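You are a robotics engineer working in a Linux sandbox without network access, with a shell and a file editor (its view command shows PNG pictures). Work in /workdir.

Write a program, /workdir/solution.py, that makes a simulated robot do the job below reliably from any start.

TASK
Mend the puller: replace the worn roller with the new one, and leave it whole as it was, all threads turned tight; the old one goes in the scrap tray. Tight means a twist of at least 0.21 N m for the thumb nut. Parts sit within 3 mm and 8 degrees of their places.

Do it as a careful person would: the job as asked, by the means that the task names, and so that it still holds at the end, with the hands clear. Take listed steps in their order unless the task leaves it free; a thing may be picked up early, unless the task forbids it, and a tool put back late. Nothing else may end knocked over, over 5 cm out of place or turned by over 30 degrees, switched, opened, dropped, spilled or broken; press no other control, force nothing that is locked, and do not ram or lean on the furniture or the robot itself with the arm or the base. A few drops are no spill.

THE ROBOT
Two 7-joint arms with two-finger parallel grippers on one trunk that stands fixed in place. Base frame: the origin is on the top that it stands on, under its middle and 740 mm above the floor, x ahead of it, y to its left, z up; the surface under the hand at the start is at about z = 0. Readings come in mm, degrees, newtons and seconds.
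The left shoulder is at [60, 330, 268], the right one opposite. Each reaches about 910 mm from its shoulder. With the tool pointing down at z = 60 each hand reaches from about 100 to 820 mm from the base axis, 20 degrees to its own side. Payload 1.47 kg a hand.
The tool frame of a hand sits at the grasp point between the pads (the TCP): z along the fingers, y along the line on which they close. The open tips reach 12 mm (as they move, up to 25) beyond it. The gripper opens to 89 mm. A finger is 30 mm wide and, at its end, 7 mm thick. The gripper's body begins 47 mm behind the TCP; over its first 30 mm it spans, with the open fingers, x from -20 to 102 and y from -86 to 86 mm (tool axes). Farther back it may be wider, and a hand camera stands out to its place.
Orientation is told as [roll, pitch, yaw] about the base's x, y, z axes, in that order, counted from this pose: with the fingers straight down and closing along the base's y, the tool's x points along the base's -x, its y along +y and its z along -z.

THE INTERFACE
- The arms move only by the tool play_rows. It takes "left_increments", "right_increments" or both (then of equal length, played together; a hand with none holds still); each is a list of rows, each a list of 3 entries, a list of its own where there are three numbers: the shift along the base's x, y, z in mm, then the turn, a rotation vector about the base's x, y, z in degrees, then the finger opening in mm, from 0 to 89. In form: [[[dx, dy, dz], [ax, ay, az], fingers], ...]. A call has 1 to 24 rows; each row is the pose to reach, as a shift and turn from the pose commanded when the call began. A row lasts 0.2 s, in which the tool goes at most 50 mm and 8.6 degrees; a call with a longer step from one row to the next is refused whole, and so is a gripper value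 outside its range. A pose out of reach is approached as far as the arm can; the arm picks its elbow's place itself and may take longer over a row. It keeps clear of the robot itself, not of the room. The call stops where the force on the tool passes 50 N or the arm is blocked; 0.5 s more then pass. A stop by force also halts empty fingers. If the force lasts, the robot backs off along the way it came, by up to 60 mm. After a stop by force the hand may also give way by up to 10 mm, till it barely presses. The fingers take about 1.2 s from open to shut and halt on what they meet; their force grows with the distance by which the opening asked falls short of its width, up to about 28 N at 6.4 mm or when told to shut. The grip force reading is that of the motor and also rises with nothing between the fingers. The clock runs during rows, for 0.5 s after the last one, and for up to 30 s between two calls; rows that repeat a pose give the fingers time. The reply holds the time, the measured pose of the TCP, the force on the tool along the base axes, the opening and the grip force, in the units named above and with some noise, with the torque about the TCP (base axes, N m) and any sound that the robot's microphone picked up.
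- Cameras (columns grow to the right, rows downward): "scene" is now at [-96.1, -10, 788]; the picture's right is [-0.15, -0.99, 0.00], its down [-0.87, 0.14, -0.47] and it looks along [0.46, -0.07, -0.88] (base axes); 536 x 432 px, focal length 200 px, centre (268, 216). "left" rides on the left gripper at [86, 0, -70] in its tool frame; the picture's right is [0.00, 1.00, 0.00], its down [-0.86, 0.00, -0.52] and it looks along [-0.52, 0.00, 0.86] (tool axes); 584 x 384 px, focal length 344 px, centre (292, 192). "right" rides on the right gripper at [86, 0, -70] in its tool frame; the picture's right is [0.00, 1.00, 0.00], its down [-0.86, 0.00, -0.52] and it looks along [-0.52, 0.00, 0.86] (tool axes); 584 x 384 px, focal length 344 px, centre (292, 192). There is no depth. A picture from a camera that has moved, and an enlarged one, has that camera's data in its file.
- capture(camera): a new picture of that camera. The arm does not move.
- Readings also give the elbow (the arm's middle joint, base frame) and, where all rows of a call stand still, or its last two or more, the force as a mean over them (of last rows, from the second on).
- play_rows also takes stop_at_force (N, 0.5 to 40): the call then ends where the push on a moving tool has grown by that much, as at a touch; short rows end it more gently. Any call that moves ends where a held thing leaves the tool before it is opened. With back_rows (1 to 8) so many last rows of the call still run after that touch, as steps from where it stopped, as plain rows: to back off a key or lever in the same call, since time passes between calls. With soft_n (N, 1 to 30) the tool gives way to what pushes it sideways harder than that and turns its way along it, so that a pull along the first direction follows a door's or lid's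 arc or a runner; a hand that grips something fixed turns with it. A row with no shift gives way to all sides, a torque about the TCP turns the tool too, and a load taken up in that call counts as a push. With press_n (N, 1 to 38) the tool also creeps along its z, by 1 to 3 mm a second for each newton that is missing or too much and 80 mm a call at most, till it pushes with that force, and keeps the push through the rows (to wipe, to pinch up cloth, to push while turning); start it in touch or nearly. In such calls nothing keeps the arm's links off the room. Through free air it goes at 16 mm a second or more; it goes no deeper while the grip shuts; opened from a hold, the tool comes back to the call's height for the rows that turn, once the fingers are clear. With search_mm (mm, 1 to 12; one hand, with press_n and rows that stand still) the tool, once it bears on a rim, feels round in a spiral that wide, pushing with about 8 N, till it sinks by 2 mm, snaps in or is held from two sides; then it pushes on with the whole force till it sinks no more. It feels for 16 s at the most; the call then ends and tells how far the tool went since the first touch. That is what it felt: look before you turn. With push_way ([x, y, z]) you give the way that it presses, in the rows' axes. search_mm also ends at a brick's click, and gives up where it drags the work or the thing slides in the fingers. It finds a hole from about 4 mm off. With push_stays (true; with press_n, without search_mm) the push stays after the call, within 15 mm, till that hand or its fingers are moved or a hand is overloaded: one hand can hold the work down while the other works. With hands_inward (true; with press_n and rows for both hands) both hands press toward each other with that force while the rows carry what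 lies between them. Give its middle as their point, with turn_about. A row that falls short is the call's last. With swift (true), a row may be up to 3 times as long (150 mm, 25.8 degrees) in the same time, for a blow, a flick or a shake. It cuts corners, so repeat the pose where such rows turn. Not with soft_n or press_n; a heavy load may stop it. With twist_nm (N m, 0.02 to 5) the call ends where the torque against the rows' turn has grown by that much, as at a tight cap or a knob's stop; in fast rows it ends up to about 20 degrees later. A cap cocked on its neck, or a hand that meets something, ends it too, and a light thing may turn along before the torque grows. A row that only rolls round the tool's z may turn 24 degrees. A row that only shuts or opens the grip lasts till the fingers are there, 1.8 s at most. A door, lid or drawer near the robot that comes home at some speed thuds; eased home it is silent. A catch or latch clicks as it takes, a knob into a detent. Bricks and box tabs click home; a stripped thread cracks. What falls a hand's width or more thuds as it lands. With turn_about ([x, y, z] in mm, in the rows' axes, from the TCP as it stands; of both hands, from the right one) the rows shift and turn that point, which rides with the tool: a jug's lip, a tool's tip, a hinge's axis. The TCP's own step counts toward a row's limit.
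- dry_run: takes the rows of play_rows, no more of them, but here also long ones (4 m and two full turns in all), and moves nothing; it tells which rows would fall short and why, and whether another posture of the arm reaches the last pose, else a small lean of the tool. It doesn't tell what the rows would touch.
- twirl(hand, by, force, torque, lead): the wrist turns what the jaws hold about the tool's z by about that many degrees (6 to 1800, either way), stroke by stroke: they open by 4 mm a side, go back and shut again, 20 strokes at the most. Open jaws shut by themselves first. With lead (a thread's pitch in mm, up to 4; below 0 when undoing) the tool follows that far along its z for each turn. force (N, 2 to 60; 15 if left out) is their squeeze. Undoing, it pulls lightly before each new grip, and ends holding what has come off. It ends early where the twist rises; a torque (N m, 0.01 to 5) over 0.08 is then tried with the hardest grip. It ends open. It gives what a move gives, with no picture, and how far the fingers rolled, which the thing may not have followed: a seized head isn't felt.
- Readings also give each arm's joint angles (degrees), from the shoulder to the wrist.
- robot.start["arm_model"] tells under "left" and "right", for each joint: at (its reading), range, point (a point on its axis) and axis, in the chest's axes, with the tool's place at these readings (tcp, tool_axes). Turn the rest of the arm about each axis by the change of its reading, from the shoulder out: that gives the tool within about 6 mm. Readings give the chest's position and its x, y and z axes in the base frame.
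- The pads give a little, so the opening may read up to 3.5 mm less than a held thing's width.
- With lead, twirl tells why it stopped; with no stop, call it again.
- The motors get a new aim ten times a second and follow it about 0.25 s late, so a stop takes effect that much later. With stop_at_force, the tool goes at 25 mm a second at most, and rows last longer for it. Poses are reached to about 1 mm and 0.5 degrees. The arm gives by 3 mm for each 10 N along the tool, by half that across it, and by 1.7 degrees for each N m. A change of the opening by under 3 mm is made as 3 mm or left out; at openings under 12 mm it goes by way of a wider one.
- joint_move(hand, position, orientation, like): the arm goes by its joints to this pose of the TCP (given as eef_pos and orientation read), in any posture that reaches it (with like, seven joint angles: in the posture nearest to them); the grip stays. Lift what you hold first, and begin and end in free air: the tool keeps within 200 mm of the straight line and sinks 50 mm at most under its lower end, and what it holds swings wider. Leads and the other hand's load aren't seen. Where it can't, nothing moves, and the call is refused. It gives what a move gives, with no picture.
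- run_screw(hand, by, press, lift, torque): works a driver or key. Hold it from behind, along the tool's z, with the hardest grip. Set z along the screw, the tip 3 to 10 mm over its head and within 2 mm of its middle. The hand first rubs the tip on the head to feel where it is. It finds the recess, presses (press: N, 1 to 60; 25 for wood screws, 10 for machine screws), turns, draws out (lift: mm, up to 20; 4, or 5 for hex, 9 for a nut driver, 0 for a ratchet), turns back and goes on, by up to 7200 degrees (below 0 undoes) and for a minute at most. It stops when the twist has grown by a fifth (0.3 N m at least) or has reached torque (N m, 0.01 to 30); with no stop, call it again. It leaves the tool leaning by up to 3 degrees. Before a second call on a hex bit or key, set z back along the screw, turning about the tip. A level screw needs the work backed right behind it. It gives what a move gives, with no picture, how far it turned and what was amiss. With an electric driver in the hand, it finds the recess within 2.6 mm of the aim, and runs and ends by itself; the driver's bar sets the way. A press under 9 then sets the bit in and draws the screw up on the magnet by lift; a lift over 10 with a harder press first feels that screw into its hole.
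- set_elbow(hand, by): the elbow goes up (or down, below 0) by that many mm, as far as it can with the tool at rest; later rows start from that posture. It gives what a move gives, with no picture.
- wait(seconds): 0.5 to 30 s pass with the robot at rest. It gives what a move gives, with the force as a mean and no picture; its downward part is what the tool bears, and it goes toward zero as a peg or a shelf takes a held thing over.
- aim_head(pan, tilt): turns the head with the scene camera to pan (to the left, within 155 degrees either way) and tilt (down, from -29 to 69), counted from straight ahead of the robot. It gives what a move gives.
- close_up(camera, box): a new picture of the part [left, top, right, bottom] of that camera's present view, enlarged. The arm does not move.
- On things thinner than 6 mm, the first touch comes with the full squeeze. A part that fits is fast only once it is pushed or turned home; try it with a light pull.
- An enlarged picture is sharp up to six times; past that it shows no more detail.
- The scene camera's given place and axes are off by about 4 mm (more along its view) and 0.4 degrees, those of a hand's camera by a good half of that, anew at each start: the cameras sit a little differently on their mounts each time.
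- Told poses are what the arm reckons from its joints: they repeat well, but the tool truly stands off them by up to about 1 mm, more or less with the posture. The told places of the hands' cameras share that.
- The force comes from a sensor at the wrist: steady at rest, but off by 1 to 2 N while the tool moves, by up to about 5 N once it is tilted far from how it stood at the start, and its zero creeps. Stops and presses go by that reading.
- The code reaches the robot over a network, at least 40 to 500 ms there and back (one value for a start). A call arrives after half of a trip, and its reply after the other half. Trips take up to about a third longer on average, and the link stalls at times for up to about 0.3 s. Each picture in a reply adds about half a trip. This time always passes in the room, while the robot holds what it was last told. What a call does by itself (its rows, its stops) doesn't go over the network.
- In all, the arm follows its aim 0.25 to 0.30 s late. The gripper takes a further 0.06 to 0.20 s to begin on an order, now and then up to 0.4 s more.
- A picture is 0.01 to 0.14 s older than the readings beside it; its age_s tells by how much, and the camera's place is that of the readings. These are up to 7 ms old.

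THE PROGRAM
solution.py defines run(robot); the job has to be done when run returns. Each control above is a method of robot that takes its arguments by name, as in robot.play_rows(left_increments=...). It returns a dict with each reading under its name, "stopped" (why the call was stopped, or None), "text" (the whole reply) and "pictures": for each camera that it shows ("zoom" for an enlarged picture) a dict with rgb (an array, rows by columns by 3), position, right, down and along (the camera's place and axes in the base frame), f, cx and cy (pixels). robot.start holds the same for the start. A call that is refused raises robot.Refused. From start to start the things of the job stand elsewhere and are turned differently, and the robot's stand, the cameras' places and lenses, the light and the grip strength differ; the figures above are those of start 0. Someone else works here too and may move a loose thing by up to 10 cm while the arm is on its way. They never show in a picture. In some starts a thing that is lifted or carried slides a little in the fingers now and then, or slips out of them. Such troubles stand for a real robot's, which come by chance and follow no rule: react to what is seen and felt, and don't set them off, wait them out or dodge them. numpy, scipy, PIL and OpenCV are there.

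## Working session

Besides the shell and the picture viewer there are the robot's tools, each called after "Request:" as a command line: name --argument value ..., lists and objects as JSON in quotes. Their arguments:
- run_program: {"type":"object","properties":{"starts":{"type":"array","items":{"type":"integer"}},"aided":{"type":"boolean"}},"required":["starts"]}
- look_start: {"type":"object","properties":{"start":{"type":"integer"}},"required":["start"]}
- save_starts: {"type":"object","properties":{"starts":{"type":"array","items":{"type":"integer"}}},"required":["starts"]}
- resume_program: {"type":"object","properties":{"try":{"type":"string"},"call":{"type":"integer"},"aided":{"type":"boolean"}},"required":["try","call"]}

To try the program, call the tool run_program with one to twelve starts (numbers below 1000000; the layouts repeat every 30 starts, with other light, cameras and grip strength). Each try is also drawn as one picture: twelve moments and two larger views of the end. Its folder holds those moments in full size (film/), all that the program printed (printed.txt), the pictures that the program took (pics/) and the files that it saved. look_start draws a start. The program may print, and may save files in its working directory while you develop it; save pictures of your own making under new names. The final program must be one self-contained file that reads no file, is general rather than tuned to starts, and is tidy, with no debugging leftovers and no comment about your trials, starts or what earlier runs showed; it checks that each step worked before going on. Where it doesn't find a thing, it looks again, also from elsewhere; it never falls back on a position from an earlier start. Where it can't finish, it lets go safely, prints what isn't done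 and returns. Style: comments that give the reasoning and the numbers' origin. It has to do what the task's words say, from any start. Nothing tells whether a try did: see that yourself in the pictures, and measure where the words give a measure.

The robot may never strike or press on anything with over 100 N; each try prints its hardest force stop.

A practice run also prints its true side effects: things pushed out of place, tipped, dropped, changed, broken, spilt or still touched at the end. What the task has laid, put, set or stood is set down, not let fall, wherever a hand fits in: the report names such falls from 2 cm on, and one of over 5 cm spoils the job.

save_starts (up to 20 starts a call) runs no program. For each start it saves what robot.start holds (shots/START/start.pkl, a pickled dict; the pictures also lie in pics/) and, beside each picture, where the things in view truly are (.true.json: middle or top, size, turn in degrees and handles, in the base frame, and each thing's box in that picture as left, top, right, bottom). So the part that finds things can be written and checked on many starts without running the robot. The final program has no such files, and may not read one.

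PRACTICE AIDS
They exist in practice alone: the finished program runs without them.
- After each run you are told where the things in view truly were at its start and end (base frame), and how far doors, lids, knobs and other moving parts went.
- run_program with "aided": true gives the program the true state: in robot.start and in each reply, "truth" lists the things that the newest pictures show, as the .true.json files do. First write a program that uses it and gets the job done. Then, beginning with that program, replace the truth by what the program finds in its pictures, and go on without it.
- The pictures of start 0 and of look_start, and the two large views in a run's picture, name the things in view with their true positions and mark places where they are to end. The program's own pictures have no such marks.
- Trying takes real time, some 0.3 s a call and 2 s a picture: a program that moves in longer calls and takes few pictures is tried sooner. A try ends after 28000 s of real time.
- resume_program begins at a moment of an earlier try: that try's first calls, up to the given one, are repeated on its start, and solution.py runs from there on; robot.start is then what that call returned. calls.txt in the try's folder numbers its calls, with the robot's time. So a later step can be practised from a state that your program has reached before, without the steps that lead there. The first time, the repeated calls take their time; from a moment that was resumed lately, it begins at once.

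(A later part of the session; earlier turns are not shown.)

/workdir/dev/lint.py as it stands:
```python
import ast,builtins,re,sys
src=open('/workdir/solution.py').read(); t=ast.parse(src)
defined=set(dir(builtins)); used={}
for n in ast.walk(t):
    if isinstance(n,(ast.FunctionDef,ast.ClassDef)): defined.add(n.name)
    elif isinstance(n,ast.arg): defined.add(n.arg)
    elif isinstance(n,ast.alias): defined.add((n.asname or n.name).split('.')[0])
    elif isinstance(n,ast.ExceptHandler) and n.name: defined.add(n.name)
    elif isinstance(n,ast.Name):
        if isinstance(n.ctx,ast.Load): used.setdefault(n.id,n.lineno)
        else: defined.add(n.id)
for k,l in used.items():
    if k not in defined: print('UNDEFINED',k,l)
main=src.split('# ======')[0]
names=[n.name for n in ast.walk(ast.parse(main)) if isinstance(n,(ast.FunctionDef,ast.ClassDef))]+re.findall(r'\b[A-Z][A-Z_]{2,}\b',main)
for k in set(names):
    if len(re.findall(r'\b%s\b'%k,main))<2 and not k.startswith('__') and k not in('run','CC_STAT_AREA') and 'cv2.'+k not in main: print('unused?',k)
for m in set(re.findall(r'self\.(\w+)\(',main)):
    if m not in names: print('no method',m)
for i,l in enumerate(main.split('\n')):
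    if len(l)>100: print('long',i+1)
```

```bash
cd /workdir && sed -n '331,$p' src/f_job.py
```

```text
        if not places:
            raise Failure(f"there is no room for the {grip.part.name}")
        return [hand for _, hand in sorted(places, key=lambda place: -place[0])]

    def is_final(self, arm, grip):
        """Whether this grip can take the part straight to where it belongs."""
        return arm is self.main and grip.held.tilt < 1 \
            and (grip.form is grip.part.shape or grip.part.scrap)

    def best_grasp(self, part, failed):
        """An arm, a turn and a lean for a grip on the loose part; None without room or reach."""
        pillars, options = self.pillars(part), []
        for choice in itertools.product(self.arms, part.form.grip_turns, (0, 15, -15, 30, -30, 45)):
            arm, turn, lean = choice
            hand, grip = part.grasp(part.pose, part.form, turn, lean)
            room = clearance(hand.place(hand_points(grip.opening)), pillars)
            strain = abs(arm.wrist(hand) - 180)
            if strain < 150 and grip.width < 75 and room > -15:     # a touch only stops the hand
                score = min(3 * room, room, 15) - strain / 30 - grip.held.tilt / 5 \
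                    - abs(lean) / 30 - grip.width / 10 - 20 * failed.count(choice) \
                    + 15 * (arm is self.main) + 15 * self.is_final(arm, grip) \
                    + 30 * (grip.form is not part.form) \
                    + 5 * (part is self.bridge and turn == 0)       # the way round that it was
                options.append((score, choice, hand))
        for _, choice, hand in sorted(options, key=lambda option: -option[0]):
            if choice[0].reaches(self.way(choice[0], above(hand)) + [hand]):
                return choice
        return None

    # ---- picking up and putting down

    def pick(self, part):
        """Grips a loose part and gives the arm that holds it."""
        failed, mistaken = [], []
        for _ in range(3 * TRIES):
            choice = self.best_grasp(part, failed)
            outcome = choice and self.approach(part, *choice)
            if outcome is None:
                mistaken.append(part.pose.at)
                self.search(part, mistaken)
            elif outcome:
                arm, turn, lean = choice
                hand, grip = part.grasp(part.pose, part.form, turn, lean)
                short = arm.sink(hand, 5, way=-hand.axis)
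                # If the tips keep landing early, the part lies on something, like the base plate.
                if 3 <= short < 16 and (len(failed) > 1 or isinstance(part.form, Heap)):
                    arm.go(arm.aim.back(4))
                    short = 0
                if short < 3 and arm.grip(grip):
                    part.pose = None
                    return arm
                failed.append(choice)
                arm.go(above(arm.aim))
                if isinstance(part.form, Heap):
                    self.search(part)
        raise Failure(f"the {part.name} cannot be picked up")

    def approach(self, part, arm, turn, lean):
        """Brings the open fingers to 50 mm from the grip. Tells whether the part is as planned,
        or None if it is not there at all.

        Someone may shift the part meanwhile, so it is looked at from above and again from close.
        """
        form = part.form
        hand, grip = part.grasp(part.pose, form, turn, lean)
        self.travel(arm, above(hand))
        arm.fingers(grip.opening)
        for far in (True, False):
            before = part.pose
            if not self.look(arm, part, 130 if far else 20) and far and not isinstance(form, Heap):
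                return None
            if part.form is not form or gap(part.pose.at, before.at) > 15 \
                    or abs(wrap(part.pose.yaw - before.yaw)) > 12:
                return False
            distance = (arm.aim.at - hand.at) @ hand.axis
            hand, _ = part.grasp(part.pose, form, turn, lean)
            arm.go(hand.back(distance))
            if far and arm.sink(hand.back(50), way=-hand.axis) > 2:
                return False
        return True

    def set_down(self, arm, hand):
        """Lowers the load till it rests, and lets go; not if something holds it up early.

        A load may have slid down in the fingers, and a heap's underside is only guessed.
        """
        grip = arm.load
        doubt = 35 if isinstance(grip.form, Heap) else 0
        if arm.sink(hand, 12, 5 + doubt) > 15 + doubt:
            return False
        pose = arm.pose * grip.held
        grip.part.form = grip.form
        grip.part.pose = Pose.level(*pose.at[:2], grip.form.height, pose.yaw)
        arm.let_go()
        return True

    def put_down(self, arm):
        """Sets the load on a free place of the bench, if may be one that it gets to low down."""
        places, tried = self.free_places(arm, arm.load), []
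        for detour, hand in itertools.product((25, PARKED), places[:150]):
            if all(gap(hand.at, other.at) > 30 or abs(wrap(hand.yaw - other.yaw)) > 30
                   for other in tried):
                way = self.way(arm, hand.raised(CLEAR))
                if way[0].at[2] < max(hand.at[2] + CLEAR, arm.aim.at[2]) + detour:
                    tried.append(hand)
                    if arm.reaches(way + [hand]):
                        arm.go(*way)
                        if self.set_down(arm, hand):
                            return
        raise Failure(f"there is no room to put the {arm.load.part.name} down")

    def fetch(self, part):
        """Gets the part into a final grip, by way of a free place on the bench where need be."""
        for _ in range(TRIES):
            arm = self.pick(part) if part.pose else self.lift_off(part)
            if self.is_final(arm, arm.load):
                return arm
            self.put_down(arm)
        raise Failure(f"the {part.name} cannot be got into a good grip")

    # ---- taking apart

    def reach_down(self, part, yaw):
        """Brings the open fingers round a part in the puller, and gives the grip."""
        arm = self.main
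        place = Pose.level(*(self.puller * part.seat).at, yaw).raised(part.lift)
        hand, grip = part.grasp(place, part.shape)
        self.travel(arm, hand.at_height(HOVER))
        arm.fingers(grip.opening)
        arm.go(hand.raised(45))
        if arm.sink(hand, 5) > 2.5:
            raise Failure(f"the fingers do not get round the {part.name}")
        return grip

    def regrip(self, nut, wrist, height):
        """Lets the nut go, swings the hand back and grips again, height over the nut's seat."""
        arm = self.main
        hand, grip = nut.grasp(arm.hand_at((self.puller * nut.seat).at + height * UP, wrist), NUT)
        arm.fingers(grip.width + 10)
        if abs(wrist - arm.wrist(arm.aim)) > 3:
            arm.roll(wrist - arm.wrist(arm.aim), hand.at[2] - arm.aim.at[2])
        if np.linalg.norm(arm.aim.at - hand.at) > 0.3 or arm.aim.tilt > 0.3:
            arm.go(hand)
        if not arm.grip(grip):
            raise Dropped(nut)

    def unscrew(self, nut):
        """Turns the nut off in strokes, the hand rising with the thread, till a pull frees it."""
        arm = self.main
        self.reach_down(nut, arm.hand_at((self.puller * nut.seat).at, STROKE_FROM).yaw)
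        height = min(nut.lift, THREAD)
        for _ in range(25):         # 10 strokes do if the fingers never slip
            self.regrip(nut, STROKE_FROM, height)
            arm.roll(STROKE, STROKE_RISE)
            if abs(arm.read("moment")[2]) < 0.1:        # else it is still fast and they slipped
                height = min(height + STROKE_RISE, THREAD + 0.5)
            if height > THREAD:
                before = arm.read("contact_force")[2]
                arm.play([np.r_[2.5 * UP, 0, 0, 0]])    # against the thread that makes 8 N
                if before - arm.read("contact_force")[2] < 3:
                    return self.draw_off(arm)
        raise Failure("a thumb nut does not come off")

    def draw_off(self, arm):
        """Draws the load up till it is clear of its pins, giving way to them."""
        clear = CLEAR + arm.load.form.height - arm.load.held.at[2]
        for _ in range(TRIES):
            if not arm.feel((clear - arm.aim.at[2]) * UP):
                return arm
            arm.give_way()
        raise Failure(f"the {arm.load.part.name} sticks")

    def lift_off(self, part):
        if part.shape is NUT:
            return self.unscrew(part)
        if not self.main.grip(self.reach_down(part, self.main.along(self.puller).yaw)):
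            raise Dropped(part)
        return self.draw_off(self.main)

    def take_off(self, part):
        """Takes a part out of the puller; one that has slipped and leans on it is moved away."""
        if part.pose is None:
            self.put_down(self.lift_off(part))
        elif isinstance(part.form, Heap):
            self.put_down(self.pick(part))
        if part is self.bridge:
            self.kept_free = []

    def in_tray(self, part):
        middle = part.pose.back(-part.form.height / 2).at
        return np.all(np.abs(self.tray.pose.inverse().place(middle)[:2]) < TRAY.body[0, :2])

    def see_tray(self, arm):
        """Hovers over the tray's middle, wherever someone may have pushed it."""
        for _ in range(TRIES):
            hand = arm.along(self.tray.pose.at_height(HOVER))
            self.travel(arm, hand)
            if not self.look(arm, self.tray, 130):
                self.search(self.tray)
            elif gap(self.tray.pose.at, hand.at) < 12:
                return
        raise Failure("the scrap tray cannot be reached")

    def scrap(self, worn):
        """Sets the worn roller in the tray, and sees that the tray is still round it."""
        for _ in range(TRIES):
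            try:
                arm = self.fetch(worn)
            except Failure:
                if worn.pose and self.in_tray(worn):    # it has slipped in, out of the fingers' way
                    return
                raise
            self.see_tray(arm)
            floor = arm.aim.at_height(TRAY_FLOOR + arm.load.form.height - arm.load.held.at[2])
            if not self.set_down(arm, floor):
                self.put_down(arm)
            self.see_tray(arm)
            if self.in_tray(worn):
                return
        raise Failure("the worn roller cannot be set in the tray")

    # ---- putting together

    def in_hand(self, arm):
        """Measures anew how the load sits in the fingers; gives its pose, or None if not seen."""
        view, grip = arm.view(), arm.load
        guess = view.hand * grip.held
        if grip.form is not BRIDGE:
            view = enlarge(self.robot, arm.side, view, guess.raised(-3), grip.form.radius + 10)
        pose = fit_height(view, grip.form, guess, range(-12, 13, 3), IN_FINGERS)
        if pose:
            pose = grip.form.turned_like(pose, guess)
            grip.held = view.hand.inverse() * pose
        return pose

    def offer(self, part):
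        """Fetches a part and lines it up over its pins; gives the hand's pose for its seat."""
        over = PIN_TOPS[part.shape] + 14 - ((self.puller * part.seat).at[2] - part.shape.height)
        for _ in range(TRIES):
            arm = self.fetch(part)
            easy = (arm.hand_at((self.puller * part.seat).at, STROKE_FROM + STROKE)
                    if part.shape is NUT else arm.along(self.puller))
            seat = part.shape.turned_like(self.puller * part.seat, easy)
            hand = seat * arm.load.held.inverse()
            self.travel(arm, hand.at_height(CLEAR + part.shape.height - arm.load.held.at[2]))
            arm.sink(hand.raised(over))
            for _ in range(3):
                pose = self.in_hand(arm)
                if pose is None:
                    break
                miss = seat.at - pose.at
                turn = wrap(seat.yaw - pose.yaw) if part.shape.symmetry else 0
                hand = Pose.level(*(arm.aim.at + miss), arm.aim.yaw + turn)
                if gap(miss, ORIGIN.at) < 1.2:          # a third of that is this landing's scatter
                    return Pose(hand.at - 0.3 * miss * [1, 1, 0], hand.turn)
                arm.go(hand.raised(over))
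            self.put_down(arm)          # it has tilted in the fingers: grip it afresh
        raise Failure(f"the {part.name} keeps sliding in the fingers")

    def lower(self, seated, height, nudges, slow, beyond=0.0, force=TOUCH):
        """Lowers the load over its pins, to that height above the hand's pose for its seat.

        Where it is held up, and has not just slid in the fingers, it is lifted and nudged.
        """
        arm, goal = self.main, seated.raised(height)
        arm.go(goal.at_height(arm.aim.at[2]))
        for nudge in nudges:
            if arm.sink(goal, slow, beyond, force=force) < 2:
                return
            seen = self.height_on_pins(arm.view(), arm.load.part)
            if seen is not None and seen < height + 1.5:
                return
            arm.go(arm.aim.raised(3), goal.nudged(nudge).at_height(arm.aim.at[2] + 3))
        self.draw_off(arm)
        raise Failure(f"the {arm.load.part.name} does not go down")

    def check_seated(self, part):
        height = self.inspect(part)
        if height is None:
            self.search(part)
        if height is None or height > 2:
            raise Failure(f"the {part.name} is not in its seat")

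    def fit_roller(self, roller):
        hand = self.offer(roller)
        self.lower(hand, 55, SHIFTS, 15)                # over the shaft's tip
        self.lower(hand, 10, TWISTS, 18, force=FIRM)    # onto the hexagon, its lowest 20 mm
        self.main.sink(hand, 10, 3, force=FIRM)
        self.main.let_go()
        self.check_seated(roller)

    def fit_bridge(self, bridge):
        self.lower(self.offer(bridge), 0, SHIFTS, 30, 3)
        self.main.let_go()
        self.check_seated(bridge)

    def screw_on(self, nut):
        arm, height = self.main, THREAD
        self.lower(self.offer(nut), THREAD, SHIFTS, 15, 3)
        for _ in range(25):
            stopped = arm.roll(-STROKE, -STROKE_RISE, twist_nm=0.1)
            height = max(height - STROKE_RISE, 0)
            if stopped:
                seen = self.height_on_pins(arm.view(), nut)
                if seen is not None and seen < 1:
                    self.tighten(arm, nut)
                    return self.check_seated(nut)
            self.regrip(nut, STROKE_FROM + STROKE, height)
        raise Failure("a thumb nut does not screw down")

    def tighten(self, arm, nut):
        for torque in TORQUES:
            self.regrip(nut, 240, 0)
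            arm.reply = self.robot.twirl(hand=arm.side, by=90, force=28, torque=torque, lead=PITCH)
            arm.aim, arm.opening = arm.pose, float(arm.read("grip_width"))
            if "rose to the torque" in arm.reply["text"]:
                return arm.let_go()
        raise Failure("a thumb nut does not get tight")

    # ---- the whole

    def empty_hands(self):
        """Lets go of what is held: in place if it is on its pins, else on the bench."""
        for arm in self.arms:
            if arm.load:
                part, pose = arm.load.part, arm.pose * arm.load.held
                if gap(pose.at, (self.puller * part.seat).at) < 4 \
                        and pose.at[2] - part.shape.height < PIN_TOPS[part.shape] - 4:
                    arm.let_go()
                    self.inspect(part)
                else:
                    self.put_down(arm)
            arm.fingers(arm.opening or 64)
            arm.rise()

    def attempt(self, step, *parts):
        """Does a step, and begins it again from the state that a mishap has left."""
        failures, lost, failed = 0, None, False
        for _ in range(2 * TRIES):
            try:
                self.empty_hands()
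                for arm in self.arms if failed else ():
                    arm.park()          # that gives it its usual posture back
                if lost and self.inspect(lost) is None:     # else it has dropped onto its pins
                    self.search(lost)
                lost, failed = None, False
                return step(*parts)
            except Dropped as dropped:
                lost, = dropped.args
            except (Failure, self.robot.Refused):
                failures, failed = failures + 1, True
                if failures == 3:
                    raise
        raise Failure("things keep slipping out of the fingers")

    def steps(self):
        first, second = self.nuts
        return [("find the parts", self.survey),
                ("take the first nut off", self.take_off, first),
                ("take the second nut off", self.take_off, second),
                ("take the bridge off", self.take_off, self.bridge),
                ("put the worn roller in the tray", self.scrap, self.worn),
                ("fit the new roller", self.fit_roller, self.new),
                ("fit the bridge", self.fit_bridge, self.bridge),
                ("screw the first nut tight", self.screw_on, first),
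                ("screw the second nut tight", self.screw_on, second)]


def run(robot):
    job = Job(robot)
    steps = job.steps()
    try:
        while steps:
            job.attempt(*steps[0][1:])
            steps.pop(0)
        print("The puller is mended.")
    except (Failure, robot.Refused) as trouble:
        print(f"Stopped, as {trouble}. Not done: " + "; ".join(step[0] for step in steps))
    for wind_up in [job.empty_hands] + [arm.park for arm in job.arms]:
        try:
            wind_up()
        except (Failure, Dropped, robot.Refused) as trouble:
            print(f"The hands are not clear: {trouble}")
```

```bash
cd /workdir && cat build.sh dev/harness.py dev/inject.py dev/reg.py dev/v.py /tmp/b.py /tmp/c.py /tmp/s.py /tmp/ed.py; ls runs | tail -15
```

```text
#!/bin/bash
cd /workdir
cat src/[a-z]_*.py > solution.py
[ "$1" != final ] && cat dev/harness.py >> solution.py
[ -n "$2" ] && cat $2 >> solution.py
python -c "import ast;ast.parse(open('solution.py').read())" && wc -l solution.py
python dev/lint.py


# ======================================================== development harness (not in the final file)
import time as _time, traceback as _tb
np.set_printoptions(precision=2, suppress=True, linewidth=200)
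_log = open("log.txt", "w")
_S = {"n": 0, "t": 0.0, "truth": {}, "job": None}
def _L(*a):
    print("%4d %6.1f" % (_S["n"], _S["t"]), *a, file=_log, flush=True)
def _fmt(x):
    if isinstance(x, Pose): return "<%.2f %.2f %.2f y%.1f t%.1f>" % (*x.at, x.yaw, x.tilt)
    if isinstance(x, Arm): return x.side
    if isinstance(x, Part): return x.name
    if isinstance(x, Shape): return {NUT: "NUT", ROLLER: "ROLLER", BRIDGE: "BRIDGE", PULLER: "PULLER", TRAY: "TRAY", FORMS[NUT][2]: "UPSIDE", FORMS[NUT][1]: "EDGE", FORMS[ROLLER][1]: "LYING"}.get(x, type(x).__name__ + x.colour)
    if isinstance(x, (tuple, list)): return "(" + " ".join(map(_fmt, x)) + ")"
    if isinstance(x, float): return "%.2f" % x
    if isinstance(x, View): return "view"
    if isinstance(x, Grip): return "grip" + _fmt((x.form, x.held, float(x.width)))
    if isinstance(x, Job): return ""
    if callable(x): return "fn"
    return str(x)
class _Spy:
    def __init__(s, robot): s._r = robot; s.start = robot.start; s.Refused = robot.Refused
    def __getattr__(s, name):
        f = getattr(s._r, name)
        def call(**k):
            _S["n"] += 1
            try: r = f(**k)
            except s.Refused as e:
                _L("  REFUSED", name, e); raise
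            _S["t"] = r.get("t", _S["t"])
            side = k.get("hand") or ("left" if "left_increments" in k else "right" if "right_increments" in k else None)
            opts = {a: b for a, b in k.items() if not a.endswith("increments")}
            if name == "dry_run":
                _L("  dry", side, r["text"][:220].replace("\n", " "))
            elif side and side + "_eef_pos" in r:
                rows = k.get(side + "_increments")
                extra = [l[:150] for l in r["text"].split("\n") if not l.startswith(("t:", "left_", "right_", "chest", "head pan", "left joints", "right joints"))]
                _L("  ", name[:4], side[0], "%d %s %s %g" % (len(rows), np.round(rows[-1][0], 1).tolist(), np.round(rows[-1][1], 1).tolist(), rows[-1][2]) if rows else "", opts or "",
                   "->", r[side + "_eef_pos"], r[side + "_orientation"], "F", r[side + "_contact_force"], "M", r[side + "_moment"][2],
                   "w", r[side + "_grip_width"], "j137", [round(r[side + "_joint angles"][i]) for i in (0, 2, 6)], extra or "")
            else:
                _L("  ", name, opts, "; ".join("%s %s y%s t%s" % (t["name"], t["centre"], t["yaw"], t["tilt"]) for t in r.get("truth", [])
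                   if "centre" in t and _S["truth"].get((t["name"], tuple(t["centre"]))) != (t["yaw"], t["tilt"])))
                for t in r.get("truth", []):
                    if "centre" in t: _S["truth"][t["name"], tuple(t["centre"])] = (t["yaw"], t["tilt"])
            return r
        return call
def _wrap(owner, name, enter=False):
    f = getattr(owner, name) if owner else globals()[name]
    def g(*a, **k):
        if enter: _L(">>", name, _fmt(a))
        try: r = f(*a, **k)
        except Exception as e:
            _L("!!", name, type(e).__name__, _fmt(e.args)); raise
        if name == "fit": _L("   fit", _fmt(a[1]), _fmt(r[0]), "q%.2f" % r[2], r[1] if len(a) > 4 else "")
        elif name == "go": _L("   land", a[0].pose.at - a[-1].at)
        elif r is not None: _L("<<", name, _fmt(a), "=", _fmt(r))
        return r
    if owner: setattr(owner, name, g)
    else: globals()[name] = g
for _n in ("fit", "find_leaflet"): _wrap(None, _n)
for _n in ("go", "sink"): _wrap(Arm, _n)
for _n, _f in list(vars(Job).items()):
    if callable(_f) and _n not in ("__init__", "steps", "along", "on_leaflet", "could_be", "pillars", "use", "regrip", "way", "above", "travel", "free_places", "empty_hands", "attempt", "is_final", "others", "sift", "sightings", "spot", "overview"):
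        _wrap(Job, _n, _n not in ("look", "in_hand", "height_on_pins", "best_grasp", "in_tray"))
_run = run
def run(robot):
    try: _run(_Spy(robot))
    except Exception:
        _L(_tb.format_exc()); print(_tb.format_exc()[-600:])
    print("t=%.0f calls=%d" % (_S["t"], _S["n"]))


# ======================================================== dev only: lets loads fall, to test recovery
_play = Arm.play
_I = {"rng": None, "left": 4}
def _inject(self, steps, **o):
    if _I["rng"] is None: _I["rng"] = np.random.default_rng(int(abs(self.robot.start["left_eef_pos"][0] * 1000 + self.robot.start["pictures"]["scene"]["rgb"].sum())))
    if self.load and not o and len(steps) >= 5 and np.linalg.norm(steps[-1][:2]) > 30 and _I["left"] and _I["rng"].random() < 0.4:
        _I["left"] -= 1
        k = int(_I["rng"].integers(3, len(steps) + 1)); rows = self.rows(steps[:k])
        for row in rows[self.side + "_increments"][-3:]: row[2] = float(min(self.load.width + 12, 89))
        self.reply = self.robot.play_rows(**rows); self.aim = self.aim.nudged(steps[k - 1])
        part, self.load = self.load.part, None
        _L("!! INJECT", part.name, _fmt(self.aim)); self.play([np.zeros(6)])
        raise Dropped(part)
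    return _play(self, steps, **o)
Arm.play = _inject
exec(open('/workdir/dev/v.py').read())
import time,pickle
NAMES={'thumb nut':NUT,'new roller':ROLLER,'worn roller':ROLLER,'bridge':BRIDGE,'scrap tray':TRAY}
def cases(run):
    seen=[]; mount=np.zeros(6); out=[]
    files={n:f for n,f,l,ls in shots(run)}; last=None; cap=None; who=None
    for l in open(R+run+'/log.txt'):
        for m in re.finditer(r'([a-z][a-z ]+) (\[[-\d., ]+\]) y([-\d.]+) t([\d.]+)',l):
            if 'capture' in l or 'close_up' in l or 'aim_head' in l:
                seen.append((m.group(1).strip().replace('bearing ',''),np.array(eval(m.group(2))),float(m.group(3)),float(m.group(4))))
        m=re.search(r'fit PULLER.*\[(.*)\]',l)
        if m: mount=np.array(m.group(1).split(),float)
        if re.search(r'\d +capture ',l): cap=int(l.split()[0])
        m=re.search(r'>> search \( ([a-z ]+)',l)
        if m: who=m.group(1).strip()
        m=re.search(r'<< look \( (\w+) ([a-z ]+) (\d+)\) = (\w+)',l); job=None
        if m and cap in files: job=(cap,m.group(2),int(m.group(3)),mount if m.group(1)=='right' else np.zeros(6))
        if "close_up {'camera': 'scene'" in l and who and int(l.split()[0]) in files and load(files[int(l.split()[0])])['f']>500: job=(int(l.split()[0]),who,45,np.zeros(6))
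        if job:
            v=View(load(files[job[0]]),job[3])
            tol=np.array([0.12,0.3]) if v.f<500 else 0.3
            for name,c,yaw,tilt in seen[::-1]:
                if name==job[1] and c[2]<45 and np.all(np.abs(v.project(c)/v.size-0.5)<tol) :
                    if v.hits(cv2.dilate(v.mask(NAMES[name].colour).astype(np.uint8),np.ones((15,15)))>0,c[None])[0]: out.append((run,job[0],files[job[0]],name,job[2],job[3],c,yaw,tilt))
                    break
    keep=[]; sigs=[]
    for c in out:
        v=View(load(c[2])); sig=(c[3],tuple(c[6]),tuple((v.eye/8).round()),round(v.f/50))
        if sig not in sigs: sigs.append(sig); keep.append(c)
    return keep
def test(case):
    run,n,f,name,reach,mount,c,yaw,tilt=case; shape=NAMES[name]; v=View(load(f),mount); t0=time.time()
    near=Pose.level(c[0]+5,c[1]-4,shape.height)
    r=recognise(v,FORMS[shape],near,reach,lambda v,form,p: gap(p.at,c)<35)
    want=0 if tilt<10 else 1 if 80<tilt<100 else 2 if tilt>170 else -1
    if shape is not NUT and want==2: want=0
    if r is None: return (run,n,name,want,None,0,0,time.time()-t0)
    form,p=r
    return (run,n,name,want,FORMS[shape].index(form),gap(p.at,c),fit([v],form,p,STANDING)[2],time.time()-t0)
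if __name__=='__main__':
    from multiprocessing import Pool
    cs=[c for g in sys.argv[2:] for run in sorted(glob.glob(R+g)) for c in cases(os.path.basename(run)) if sys.argv[1] in c[3] or sys.argv[1]=='all']
    with Pool(2) as p: res=p.map(test,cs)
    ok=[r for r in res if r[3]==r[4]]
    for key in sorted({(r[2],r[3]) for r in ok}):
        a=np.array([r[5:] for r in ok if (r[2],r[3])==key]); print(key,len(a),'err med %.1f max %.1f'%(np.median(a[:,0]),a[:,0].max()),'q',np.percentile(a[:,1],[0,5,50]).round(2),'t max %.1f'%a[:,2].max())
    for r in res:
        if r[3]!=r[4]: print('BAD %s %d %s want %s got %s err %.1f q %.2f'%r[:7])
import sys; sys.path.insert(0,'/workdir/dev')
from io_ import *
for f in sorted(glob.glob('/workdir/src/[a-z]_*.py')): exec(compile(open(f).read(),f,'exec'))
R='/workdir/runs/'
def draw(view,shape,pose,crop=True,size=400,txt=''):
    px=view.project(pose.place(shape.face[:,:3]))
    if crop:
        c=(px.min(0)+px.max(0))/2; h=(px.max(0)-px.min(0)).max()*0.65
    else: c=view.size/2; h=view.size[0]/2
    k=size/(2*h); M=np.array([[k,0,size/2-k*c[0]],[0,k,size/2-k*c[1]]])
    im=cv2.warpAffine(view.rgb,M,(size,size),flags=cv2.INTER_CUBIC)
    for p in px: cv2.circle(im,tuple(np.clip(np.round((M@[*p,1])*16),-1e5,1e5).astype(int).tolist()),16,(255,0,255),-1,cv2.LINE_AA,4)
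    cv2.putText(im,txt,(3,14),0,0.45,(0,0,0),3); cv2.putText(im,txt,(3,14),0,0.45,(255,255,255),1)
    return im
def ps(p): return '%.2f %.2f %.2f yaw %.2f tilt %.1f'%(*p.at,p.yaw,p.tilt)
import re
np.set_printoptions(precision=2,suppress=True,linewidth=200)
def campose(p): return Pose(np.array(p['position']),Rotation.from_matrix(np.array([p['right'],p['down'],p['along']]).T))
def shots(run):
    """(call number, file, last poses by side, following log lines) for each picture of a run"""
    files=[f for f in sorted(glob.glob(R+run+'/pics/*.png'),key=lambda f:int(os.path.basename(f).split('_')[0])) if not os.path.basename(f).startswith('000_')]
    last={};out=[]
    for l in open(R+run+'/log.txt').read().split('\n'):
        m=re.search(r'(?:play|twir) (\w).*-> (\[.*?\]) (\[.*?\])',l)
        if m: last[m.group(1)]=Pose(np.array(eval(m.group(2))),Rotation.from_euler('xyz',eval(m.group(3)),degrees=True))
        if re.search(r"^ *\d+ +[\d.]+ +(capture|close_up) ",l) and len(out)<len(files): out.append((int(l.split()[0]),files[len(out)],dict(last),[l]))
        elif out: out[-1][3].append(l)
    return out
def drawo(view,shape,pose,txt='',size=400):
    px=view.project(pose.place(shape.outline(pose.inverse().place(view.eye))[:,:3]))
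    c=(px.min(0)+px.max(0))/2; h=(px.max(0)-px.min(0)).max()*0.75
    k=size/(2*h); M=np.array([[k,0,size/2-k*c[0]],[0,k,size/2-k*c[1]]])
    im=cv2.warpAffine(view.rgb,M,(size,size),flags=cv2.INTER_CUBIC)
    for p in px: cv2.circle(im,tuple(np.clip(np.round((M@[*p,1])*16),-1e5,1e5).astype(int).tolist()),24,(255,0,255),-1,cv2.LINE_AA,4)
    cv2.putText(im,txt,(3,14),0,0.5,(0,0,0),3); cv2.putText(im,txt,(3,14),0,0.5,(255,255,255),1)
    return im
import sys
args=sys.argv[1:]; sys.argv=sys.argv[:1]
exec(open('/workdir/dev/reg.py').read().split("if __name__")[0])
ims=[]
for a in args:
    run,n=a.split(':'); case=[c for c in cases(run) if c[1]==int(n)][0]
    run,n,f,name,reach,mount,c,yaw,tilt=case; shape=NAMES[name]; v=View(load(f),mount)
    r=recognise(v,FORMS[shape],Pose.level(c[0]+5,c[1]-4,shape.height),reach,lambda v,form,p: gap(p.at,c)<35)
    if r is None or 80<tilt<100 and not r[0].lies:
        form=FORMS[shape][1] if 80<tilt<100 else shape
        fs=[fit([v],form,Pose.level(c[0]+dx,c[1]+dy,form.height,yaw+k),STANDING) for k in (90,-90) for dx in (-4,0,4) for dy in (-4,0,4)]
        b=max(fs,key=lambda f:f[2]); r=(form,b[0]); t='MISS best q%.2f'%b[2]
    else: t='q%.2f'%fit([v],r[0],r[1],STANDING)[2]
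    ims.append(drawo(v,*r,a[4:]+' '+t,330))
grid(ims,6,'/tmp/m.png')
import sys; exec(open('/workdir/dev/v.py').read())
# crops round a 3D point: c.py RUN COLS call:x,y,z ...
run=sys.argv[1]; S={n:f for n,f,l,ls in shots(run)}; ims=[]
for a in sys.argv[3:]:
    n,p=a.split(':'); v=View(load(S[int(n)])); p=np.array(eval(p),float); r=p[3] if len(p)>3 else 26; p=p[:3]
    c=v.project(p); h=r*v.scale(p); size=400; k=size/(2*h); M=np.array([[k,0,size/2-k*c[0]],[0,k,size/2-k*c[1]]])
    im=cv2.warpAffine(v.rgb,M,(size,size),flags=cv2.INTER_CUBIC); cv2.putText(im,n,(3,16),0,0.6,(255,0,0),2); ims.append(im)
grid(ims,int(sys.argv[2]),'/tmp/m.png')
import sys; exec(open('/workdir/dev/v.py').read())
run=sys.argv[1]; calls=[int(a) for a in sys.argv[3:]]
ims=[]
for n,f,last,ls in shots(run):
    if n in calls:
        im=cv2.imread(f); im=cv2.resize(im,(584,384)); cv2.putText(im,str(n),(3,16),0,0.6,(0,0,255),2); ims.append(im)
c=int(sys.argv[2])
while len(ims)%c: ims.append(0*ims[0])
cv2.imwrite('/tmp/m.png',np.vstack([np.hstack(ims[i:i+c]) for i in range(0,len(ims),c)]))
def sub(path, old, new, count=1):
    path='/workdir/src/'+path if '/' not in path else path
    s=open(path).read(); assert old in s, (path, old); open(path,'w').write(s.replace(old,new,count))
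def between(path, a, b, new):
    path='/workdir/src/'+path if '/' not in path else path
    s=open(path).read(); i=s.index(a); j=s.index(b,i+1); open(path,'w').write(s[:i]+new+s[j:])
021_start23
021_start24
021_start26
021_start28
021_start6
022_start11
022_start13
022_start14
022_start19
022_start20
022_start23
022_start24
022_start26
022_start28
022_start6
```

```bash
cd /workdir && cp -r src old/src_022 && ./build.sh final
```

```text
1530 solution.py
```

Request:
run_program --starts '[31,32,33,34]'

```text
start 31: the program ran to its end; ended at 920 s after 469 calls; force stops 0; side effects: none; picture: runs/023_start31/film.png
truly, at the start (base frame, mm): knurled roller middle [330.0, -13.0, 52.0], turned -90.0 degrees; new roller middle [417.0, 193.0, 30.0], turned -138.0 degrees; bearing bridge middle [330.0, 10.0, 89.0], turned -90.0 degrees; thumb nut middle [330.0, 82.0, 102.0], turned -90.0 degrees; thumb nut middle [330.0, -62.0, 102.0], turned -90.0 degrees; worn roller middle [330.0, 33.0, 52.0], turned -90.0 degrees; scrap tray top [360.0, -260.0, 4.0], turned -94.0 degrees; scrap tray middle [360.0, -260.0, 20.0], turned -94.0 degrees; film puller leaflet middle [617.0, -67.0, 133.0], turned -99.0 degrees
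truly, at the end (base frame, mm): knurled roller middle [330.0, -13.0, 52.0], turned -90.0 degrees; new roller middle [330.0, 33.0, 52.0], turned -147.0 degrees; bearing bridge middle [330.0, 11.0, 89.0], turned -90.0 degrees; thumb nut middle [330.0, 82.0, 102.0], turned 13.0 degrees; thumb nut middle [330.0, -62.0, 102.0], turned 135.0 degrees; worn roller middle [357.0, -257.0, 34.0], turned -94.0 degrees; scrap tray top [360.0, -260.0, 4.0], turned -94.0 degrees
The puller is mended.

start 32: the program ran to its end; ended at 1394 s after 722 calls; force stops 0; side effects: none; picture: runs/023_start32/film.png
truly, at the start (base frame, mm): knurled roller middle [330.0, 87.0, 52.0], turned -90.0 degrees; new roller middle [129.0, 198.0, 30.0], turned 114.0 degrees; bearing bridge middle [330.0, 110.0, 89.0], turned -90.0 degrees; thumb nut middle [330.0, 182.0, 102.0], turned -90.0 degrees; thumb nut middle [330.0, 38.0, 102.0], turned -90.0 degrees; worn roller middle [330.0, 133.0, 52.0], turned -90.0 degrees; scrap tray top [360.0, -160.0, 4.0], turned -94.0 degrees; film puller leaflet middle [574.0, -11.0, 133.0], turned -87.0 degrees; scrap tray middle [360.0, -160.0, 20.0], turned -94.0 degrees
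truly, at the end (base frame, mm): knurled roller middle [330.0, 87.0, 52.0], turned -90.0 degrees; new roller middle [330.0, 133.0, 52.0], turned -90.0 degrees; bearing bridge middle [330.0, 111.0, 89.0], turned -90.0 degrees; thumb nut middle [-3.0, 86.0, 14.0], turned 33.0 degrees; thumb nut middle [180.0, -41.0, 8.0], turned -89.0 degrees; worn roller middle [358.0, -161.0, 34.0], turned -94.0 degrees; scrap tray top [360.0, -160.0, 4.0], turned -94.0 degrees
Stopped, as the thumb nut cannot be picked up. Not done: screw the first nut tight; screw the second nut tight

start 33: the program ran to its end; ended at 860 s after 411 calls; force stops 0; side effects: none; picture: runs/023_start33/film.png
truly, at the start (base frame, mm): knurled roller middle [180.0, 87.0, 52.0], turned -90.0 degrees; new roller middle [75.0, 83.0, 30.0], turned -113.0 degrees; bearing bridge middle [180.0, 110.0, 89.0], turned -90.0 degrees; thumb nut middle [180.0, 182.0, 102.0], turned -90.0 degrees; thumb nut middle [180.0, 38.0, 102.0], turned -90.0 degrees; worn roller middle [180.0, 133.0, 52.0], turned -90.0 degrees; scrap tray top [210.0, -160.0, 4.0], turned -94.0 degrees; film puller leaflet middle [482.0, -9.0, 133.0], turned -84.0 degrees; scrap tray middle [210.0, -160.0, 20.0], turned -94.0 degrees
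truly, at the end (base frame, mm): knurled roller middle [180.0, 87.0, 52.0], turned -90.0 degrees; new roller middle [180.0, 133.0, 52.0], turned 149.0 degrees; bearing bridge middle [180.0, 110.0, 89.0], turned -90.0 degrees; thumb nut middle [180.0, 182.0, 102.0], turned 28.0 degrees; thumb nut middle [180.0, 38.0, 102.0], turned 12.0 degrees; worn roller middle [208.0, -158.0, 34.0], turned -95.0 degrees
The puller is mended.

start 34: the program ran to its end; ended at 10 s after 7 calls; force stops 0; side effects: none; picture: runs/023_start34/film.png
truly, at the start (base frame, mm): knurled roller middle [230.0, 87.0, 52.0], turned -90.0 degrees; new roller middle [238.0, 278.0, 30.0], turned 167.0 degrees; bearing bridge middle [230.0, 110.0, 89.0], turned -90.0 degrees; thumb nut middle [230.0, 182.0, 102.0], turned -90.0 degrees; thumb nut middle [230.0, 38.0, 102.0], turned -90.0 degrees; worn roller middle [230.0, 133.0, 52.0], turned -90.0 degrees; scrap tray top [260.0, -160.0, 4.0], turned -94.0 degrees; film puller leaflet middle [546.0, 138.0, 133.0], turned -86.0 degrees; scrap tray middle [260.0, -160.0, 20.0], turned -94.0 degrees
truly, at the end (base frame, mm): knurled roller middle [230.0, 87.0, 52.0], turned -90.0 degrees; new roller middle [238.0, 278.0, 30.0], turned 167.0 degrees; bearing bridge middle [230.0, 110.0, 89.0], turned -90.0 degrees; thumb nut middle [230.0, 182.0, 102.0], turned -90.0 degrees; thumb nut middle [230.0, 38.0, 102.0], turned -90.0 degrees; worn roller middle [230.0, 133.0, 52.0], turned -90.0 degrees; scrap tray top [260.0, -160.0, 4.0], turned -94.0 degrees; film puller leaflet middle [546.0, 138.0, 133.0], turned -86.0 degrees
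Stopped, as the rows must be a list of 1 to 24 entries. Not done: find the parts; take the first nut off; take the second nut off; take the bridge off; put the worn roller in the tray; fit the new roller; fit the bridge; screw the first nut tight; screw the second nut tight
The hands are not clear: the rows must be a list of 1 to 24 entries
```

```bash
cd /workdir && ls runs/023_start34 runs/023_start34/pics && cat runs/023_start34/calls.txt | cut -c1-300; tail -5 runs/023_start32/calls.txt | cut -c1-300; wc -l runs/023_start32/calls.txt
```

```text
runs/023_start34:
calls.txt
film
film.png
pics
printed.txt
solution.py

runs/023_start34/pics:
000_left.json
000_left.png
000_right.json
000_right.png
000_scene.json
000_scene.png
1 5.7 s play_rows
2 8.7 s play_rows
3 10.0 s joint_move
718 1387.5 s close_up
719 1388.1 s close_up
720 1389.0 s close_up
721 1390.1 s close_up
722 1394.2 s joint_move
722 runs/023_start32/calls.txt
```

View /workdir/runs/023_start32/film.png

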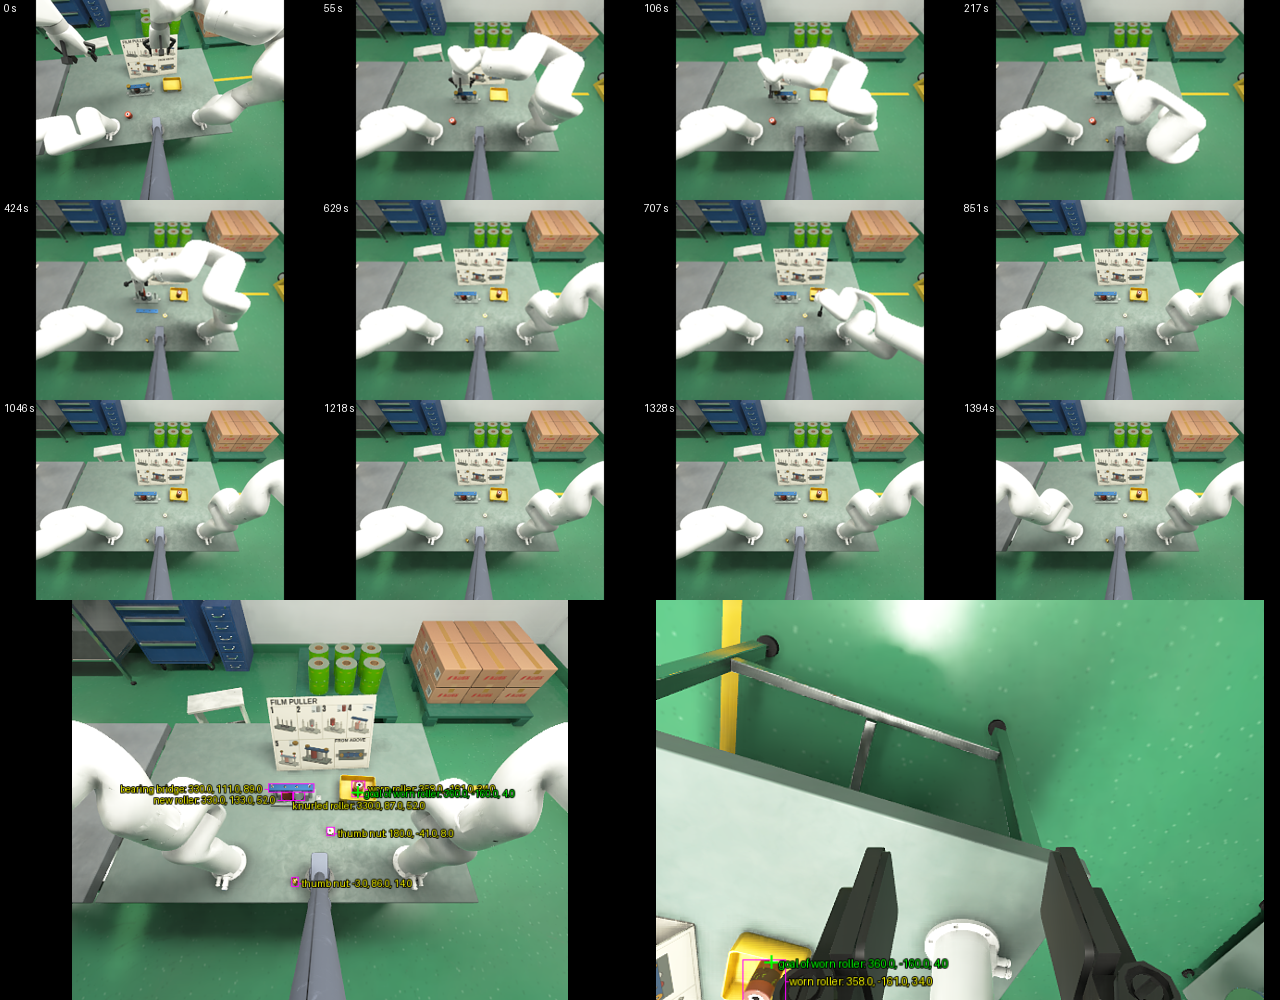

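```bash
cd /workdir && cat runs/023_start34/pics/000_right.json; echo; cat runs/023_start34/pics/000_left.json; echo; awk '{print $1,$2,$4}' runs/023_start32/calls.txt | sed -n '270,420p' | tr '\n' ';'; ls runs/023_start32/pics/*.png | wc -l
```

```text
{"position": [377.1, 10.4, 426.6], "right": [0.0024, 1.0, 0.0021], "down": [0.8562, -0.0031, 0.5166], "along": [0.5166, 0.0006, -0.8563], "f": 343.7, "cx": 292.0, "cy": 192.0, "age_s": 0.089}
{"position": [288.6, 343.7, 367.7], "right": [0.0007, 1.0, 0.0005], "down": [0.8552, -0.0008, 0.5183], "along": [0.5183, 0.0001, -0.8552], "f": 343.7, "cx": 292.0, "cy": 192.0, "age_s": 0.1}
270 582.6 play_rows;271 588.3 play_rows;272 591.2 play_rows;273 593.0 joint_move;274 594.3 aim_head;275 594.6 capture;276 595.1 close_up;277 595.6 close_up;278 596.6 close_up;279 597.5 close_up;280 598.7 close_up;281 599.8 close_up;282 600.9 close_up;283 602.1 dry_run;284 607.9 play_rows;285 609.1 play_rows;286 610.2 play_rows;287 610.5 capture;288 611.9 dry_run;289 615.2 play_rows;290 615.6 capture;291 617.0 dry_run;292 620.1 play_rows;293 620.4 capture;294 623.5 play_rows;295 629.2 play_rows;296 630.3 play_rows;297 631.4 joint_move;298 632.7 aim_head;299 633.1 capture;300 633.5 close_up;301 634.0 close_up;302 635.1 close_up;303 636.1 close_up;304 637.1 close_up;305 638.1 close_up;306 639.2 close_up;307 640.4 dry_run;308 646.2 play_rows;309 647.4 play_rows;310 647.7 capture;311 649.2 dry_run;312 652.5 play_rows;313 652.8 capture;314 655.7 play_rows;315 661.4 play_rows;316 662.5 play_rows;317 663.6 joint_move;318 665.0 aim_head;319 665.3 capture;320 665.8 close_up;321 666.2 close_up;322 667.3 close_up;323 668.3 close_up;324 670.7 aim_head;325 671.1 capture;326 671.5 close_up;327 672.0 close_up;328 673.1 close_up;329 674.1 close_up;330 675.2 close_up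;331 676.3 close_up;332 677.3 close_up;333 678.6 dry_run;334 684.5 play_rows;335 684.9 capture;336 686.2 dry_run;337 689.6 play_rows;338 689.9 capture;339 691.6 dry_run;340 697.3 play_rows;341 698.4 play_rows;342 698.9 capture;343 700.7 dry_run;344 706.5 play_rows;345 707.6 play_rows;346 708.0 capture;347 710.9 play_rows;348 716.7 play_rows;349 719.3 play_rows;350 720.7 joint_move;351 722.0 aim_head;352 722.3 capture;353 722.8 close_up;354 723.3 close_up;355 724.4 close_up;356 725.4 close_up;357 726.5 close_up;358 727.6 close_up;359 728.7 close_up;360 729.9 close_up;361 731.0 close_up;362 732.2 close_up;363 733.4 dry_run;364 739.1 play_rows;365 740.8 play_rows;366 741.1 capture;367 745.3 joint_move;368 747.2 play_rows;369 752.9 play_rows;370 754.2 play_rows;371 755.5 joint_move;372 759.2 joint_move;373 759.5 dry_run;374 765.4 play_rows;375 767.6 play_rows;376 767.9 capture;377 769.2 dry_run;378 772.7 play_rows;379 773.0 capture;380 774.6 dry_run;381 780.5 play_rows;382 781.7 play_rows;383 782.0 capture;384 785.0 play_rows;385 790.9 play_rows;386 794.3 play_rows;387 796.5 joint_move;388 797.8 aim_head;389 798.2 capture;390 798.7 close_up;391 799.1 close_up;392 800.3 close_up;393 801.3 close_up;394 803.4 aim_head;395 803.8 capture;396 804.4 close_up;397 804.9 close_up;398 805.9 close_up;399 807.2 close_up;400 808.3 close_up;401 809.4 close_up;402 810.6 close_up;403 811.8 dry_run;404 817.6 play_rows;405 818.9 play_rows;406 819.2 capture;407 820.7 dry_run;408 824.0 play_rows;409 824.4 capture;410 825.8 dry_run;411 829.1 play_rows;412 829.4 capture;413 833.2 play_rows;414 839.8 play_rows;415 841.0 play_rows;416 843.0 joint_move;417 844.4 aim_head;418 844.9 capture;419 845.3 close_up;420 845.8 close_up;274
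```

Request:
save_starts --starts '[34,32]'

```text
shots/34: start.pkl, pics/000_scene.true.json, pics/000_right.true.json, pics/000_left.true.json
shots/32: start.pkl, pics/000_scene.true.json, pics/000_right.true.json, pics/000_left.true.json
```

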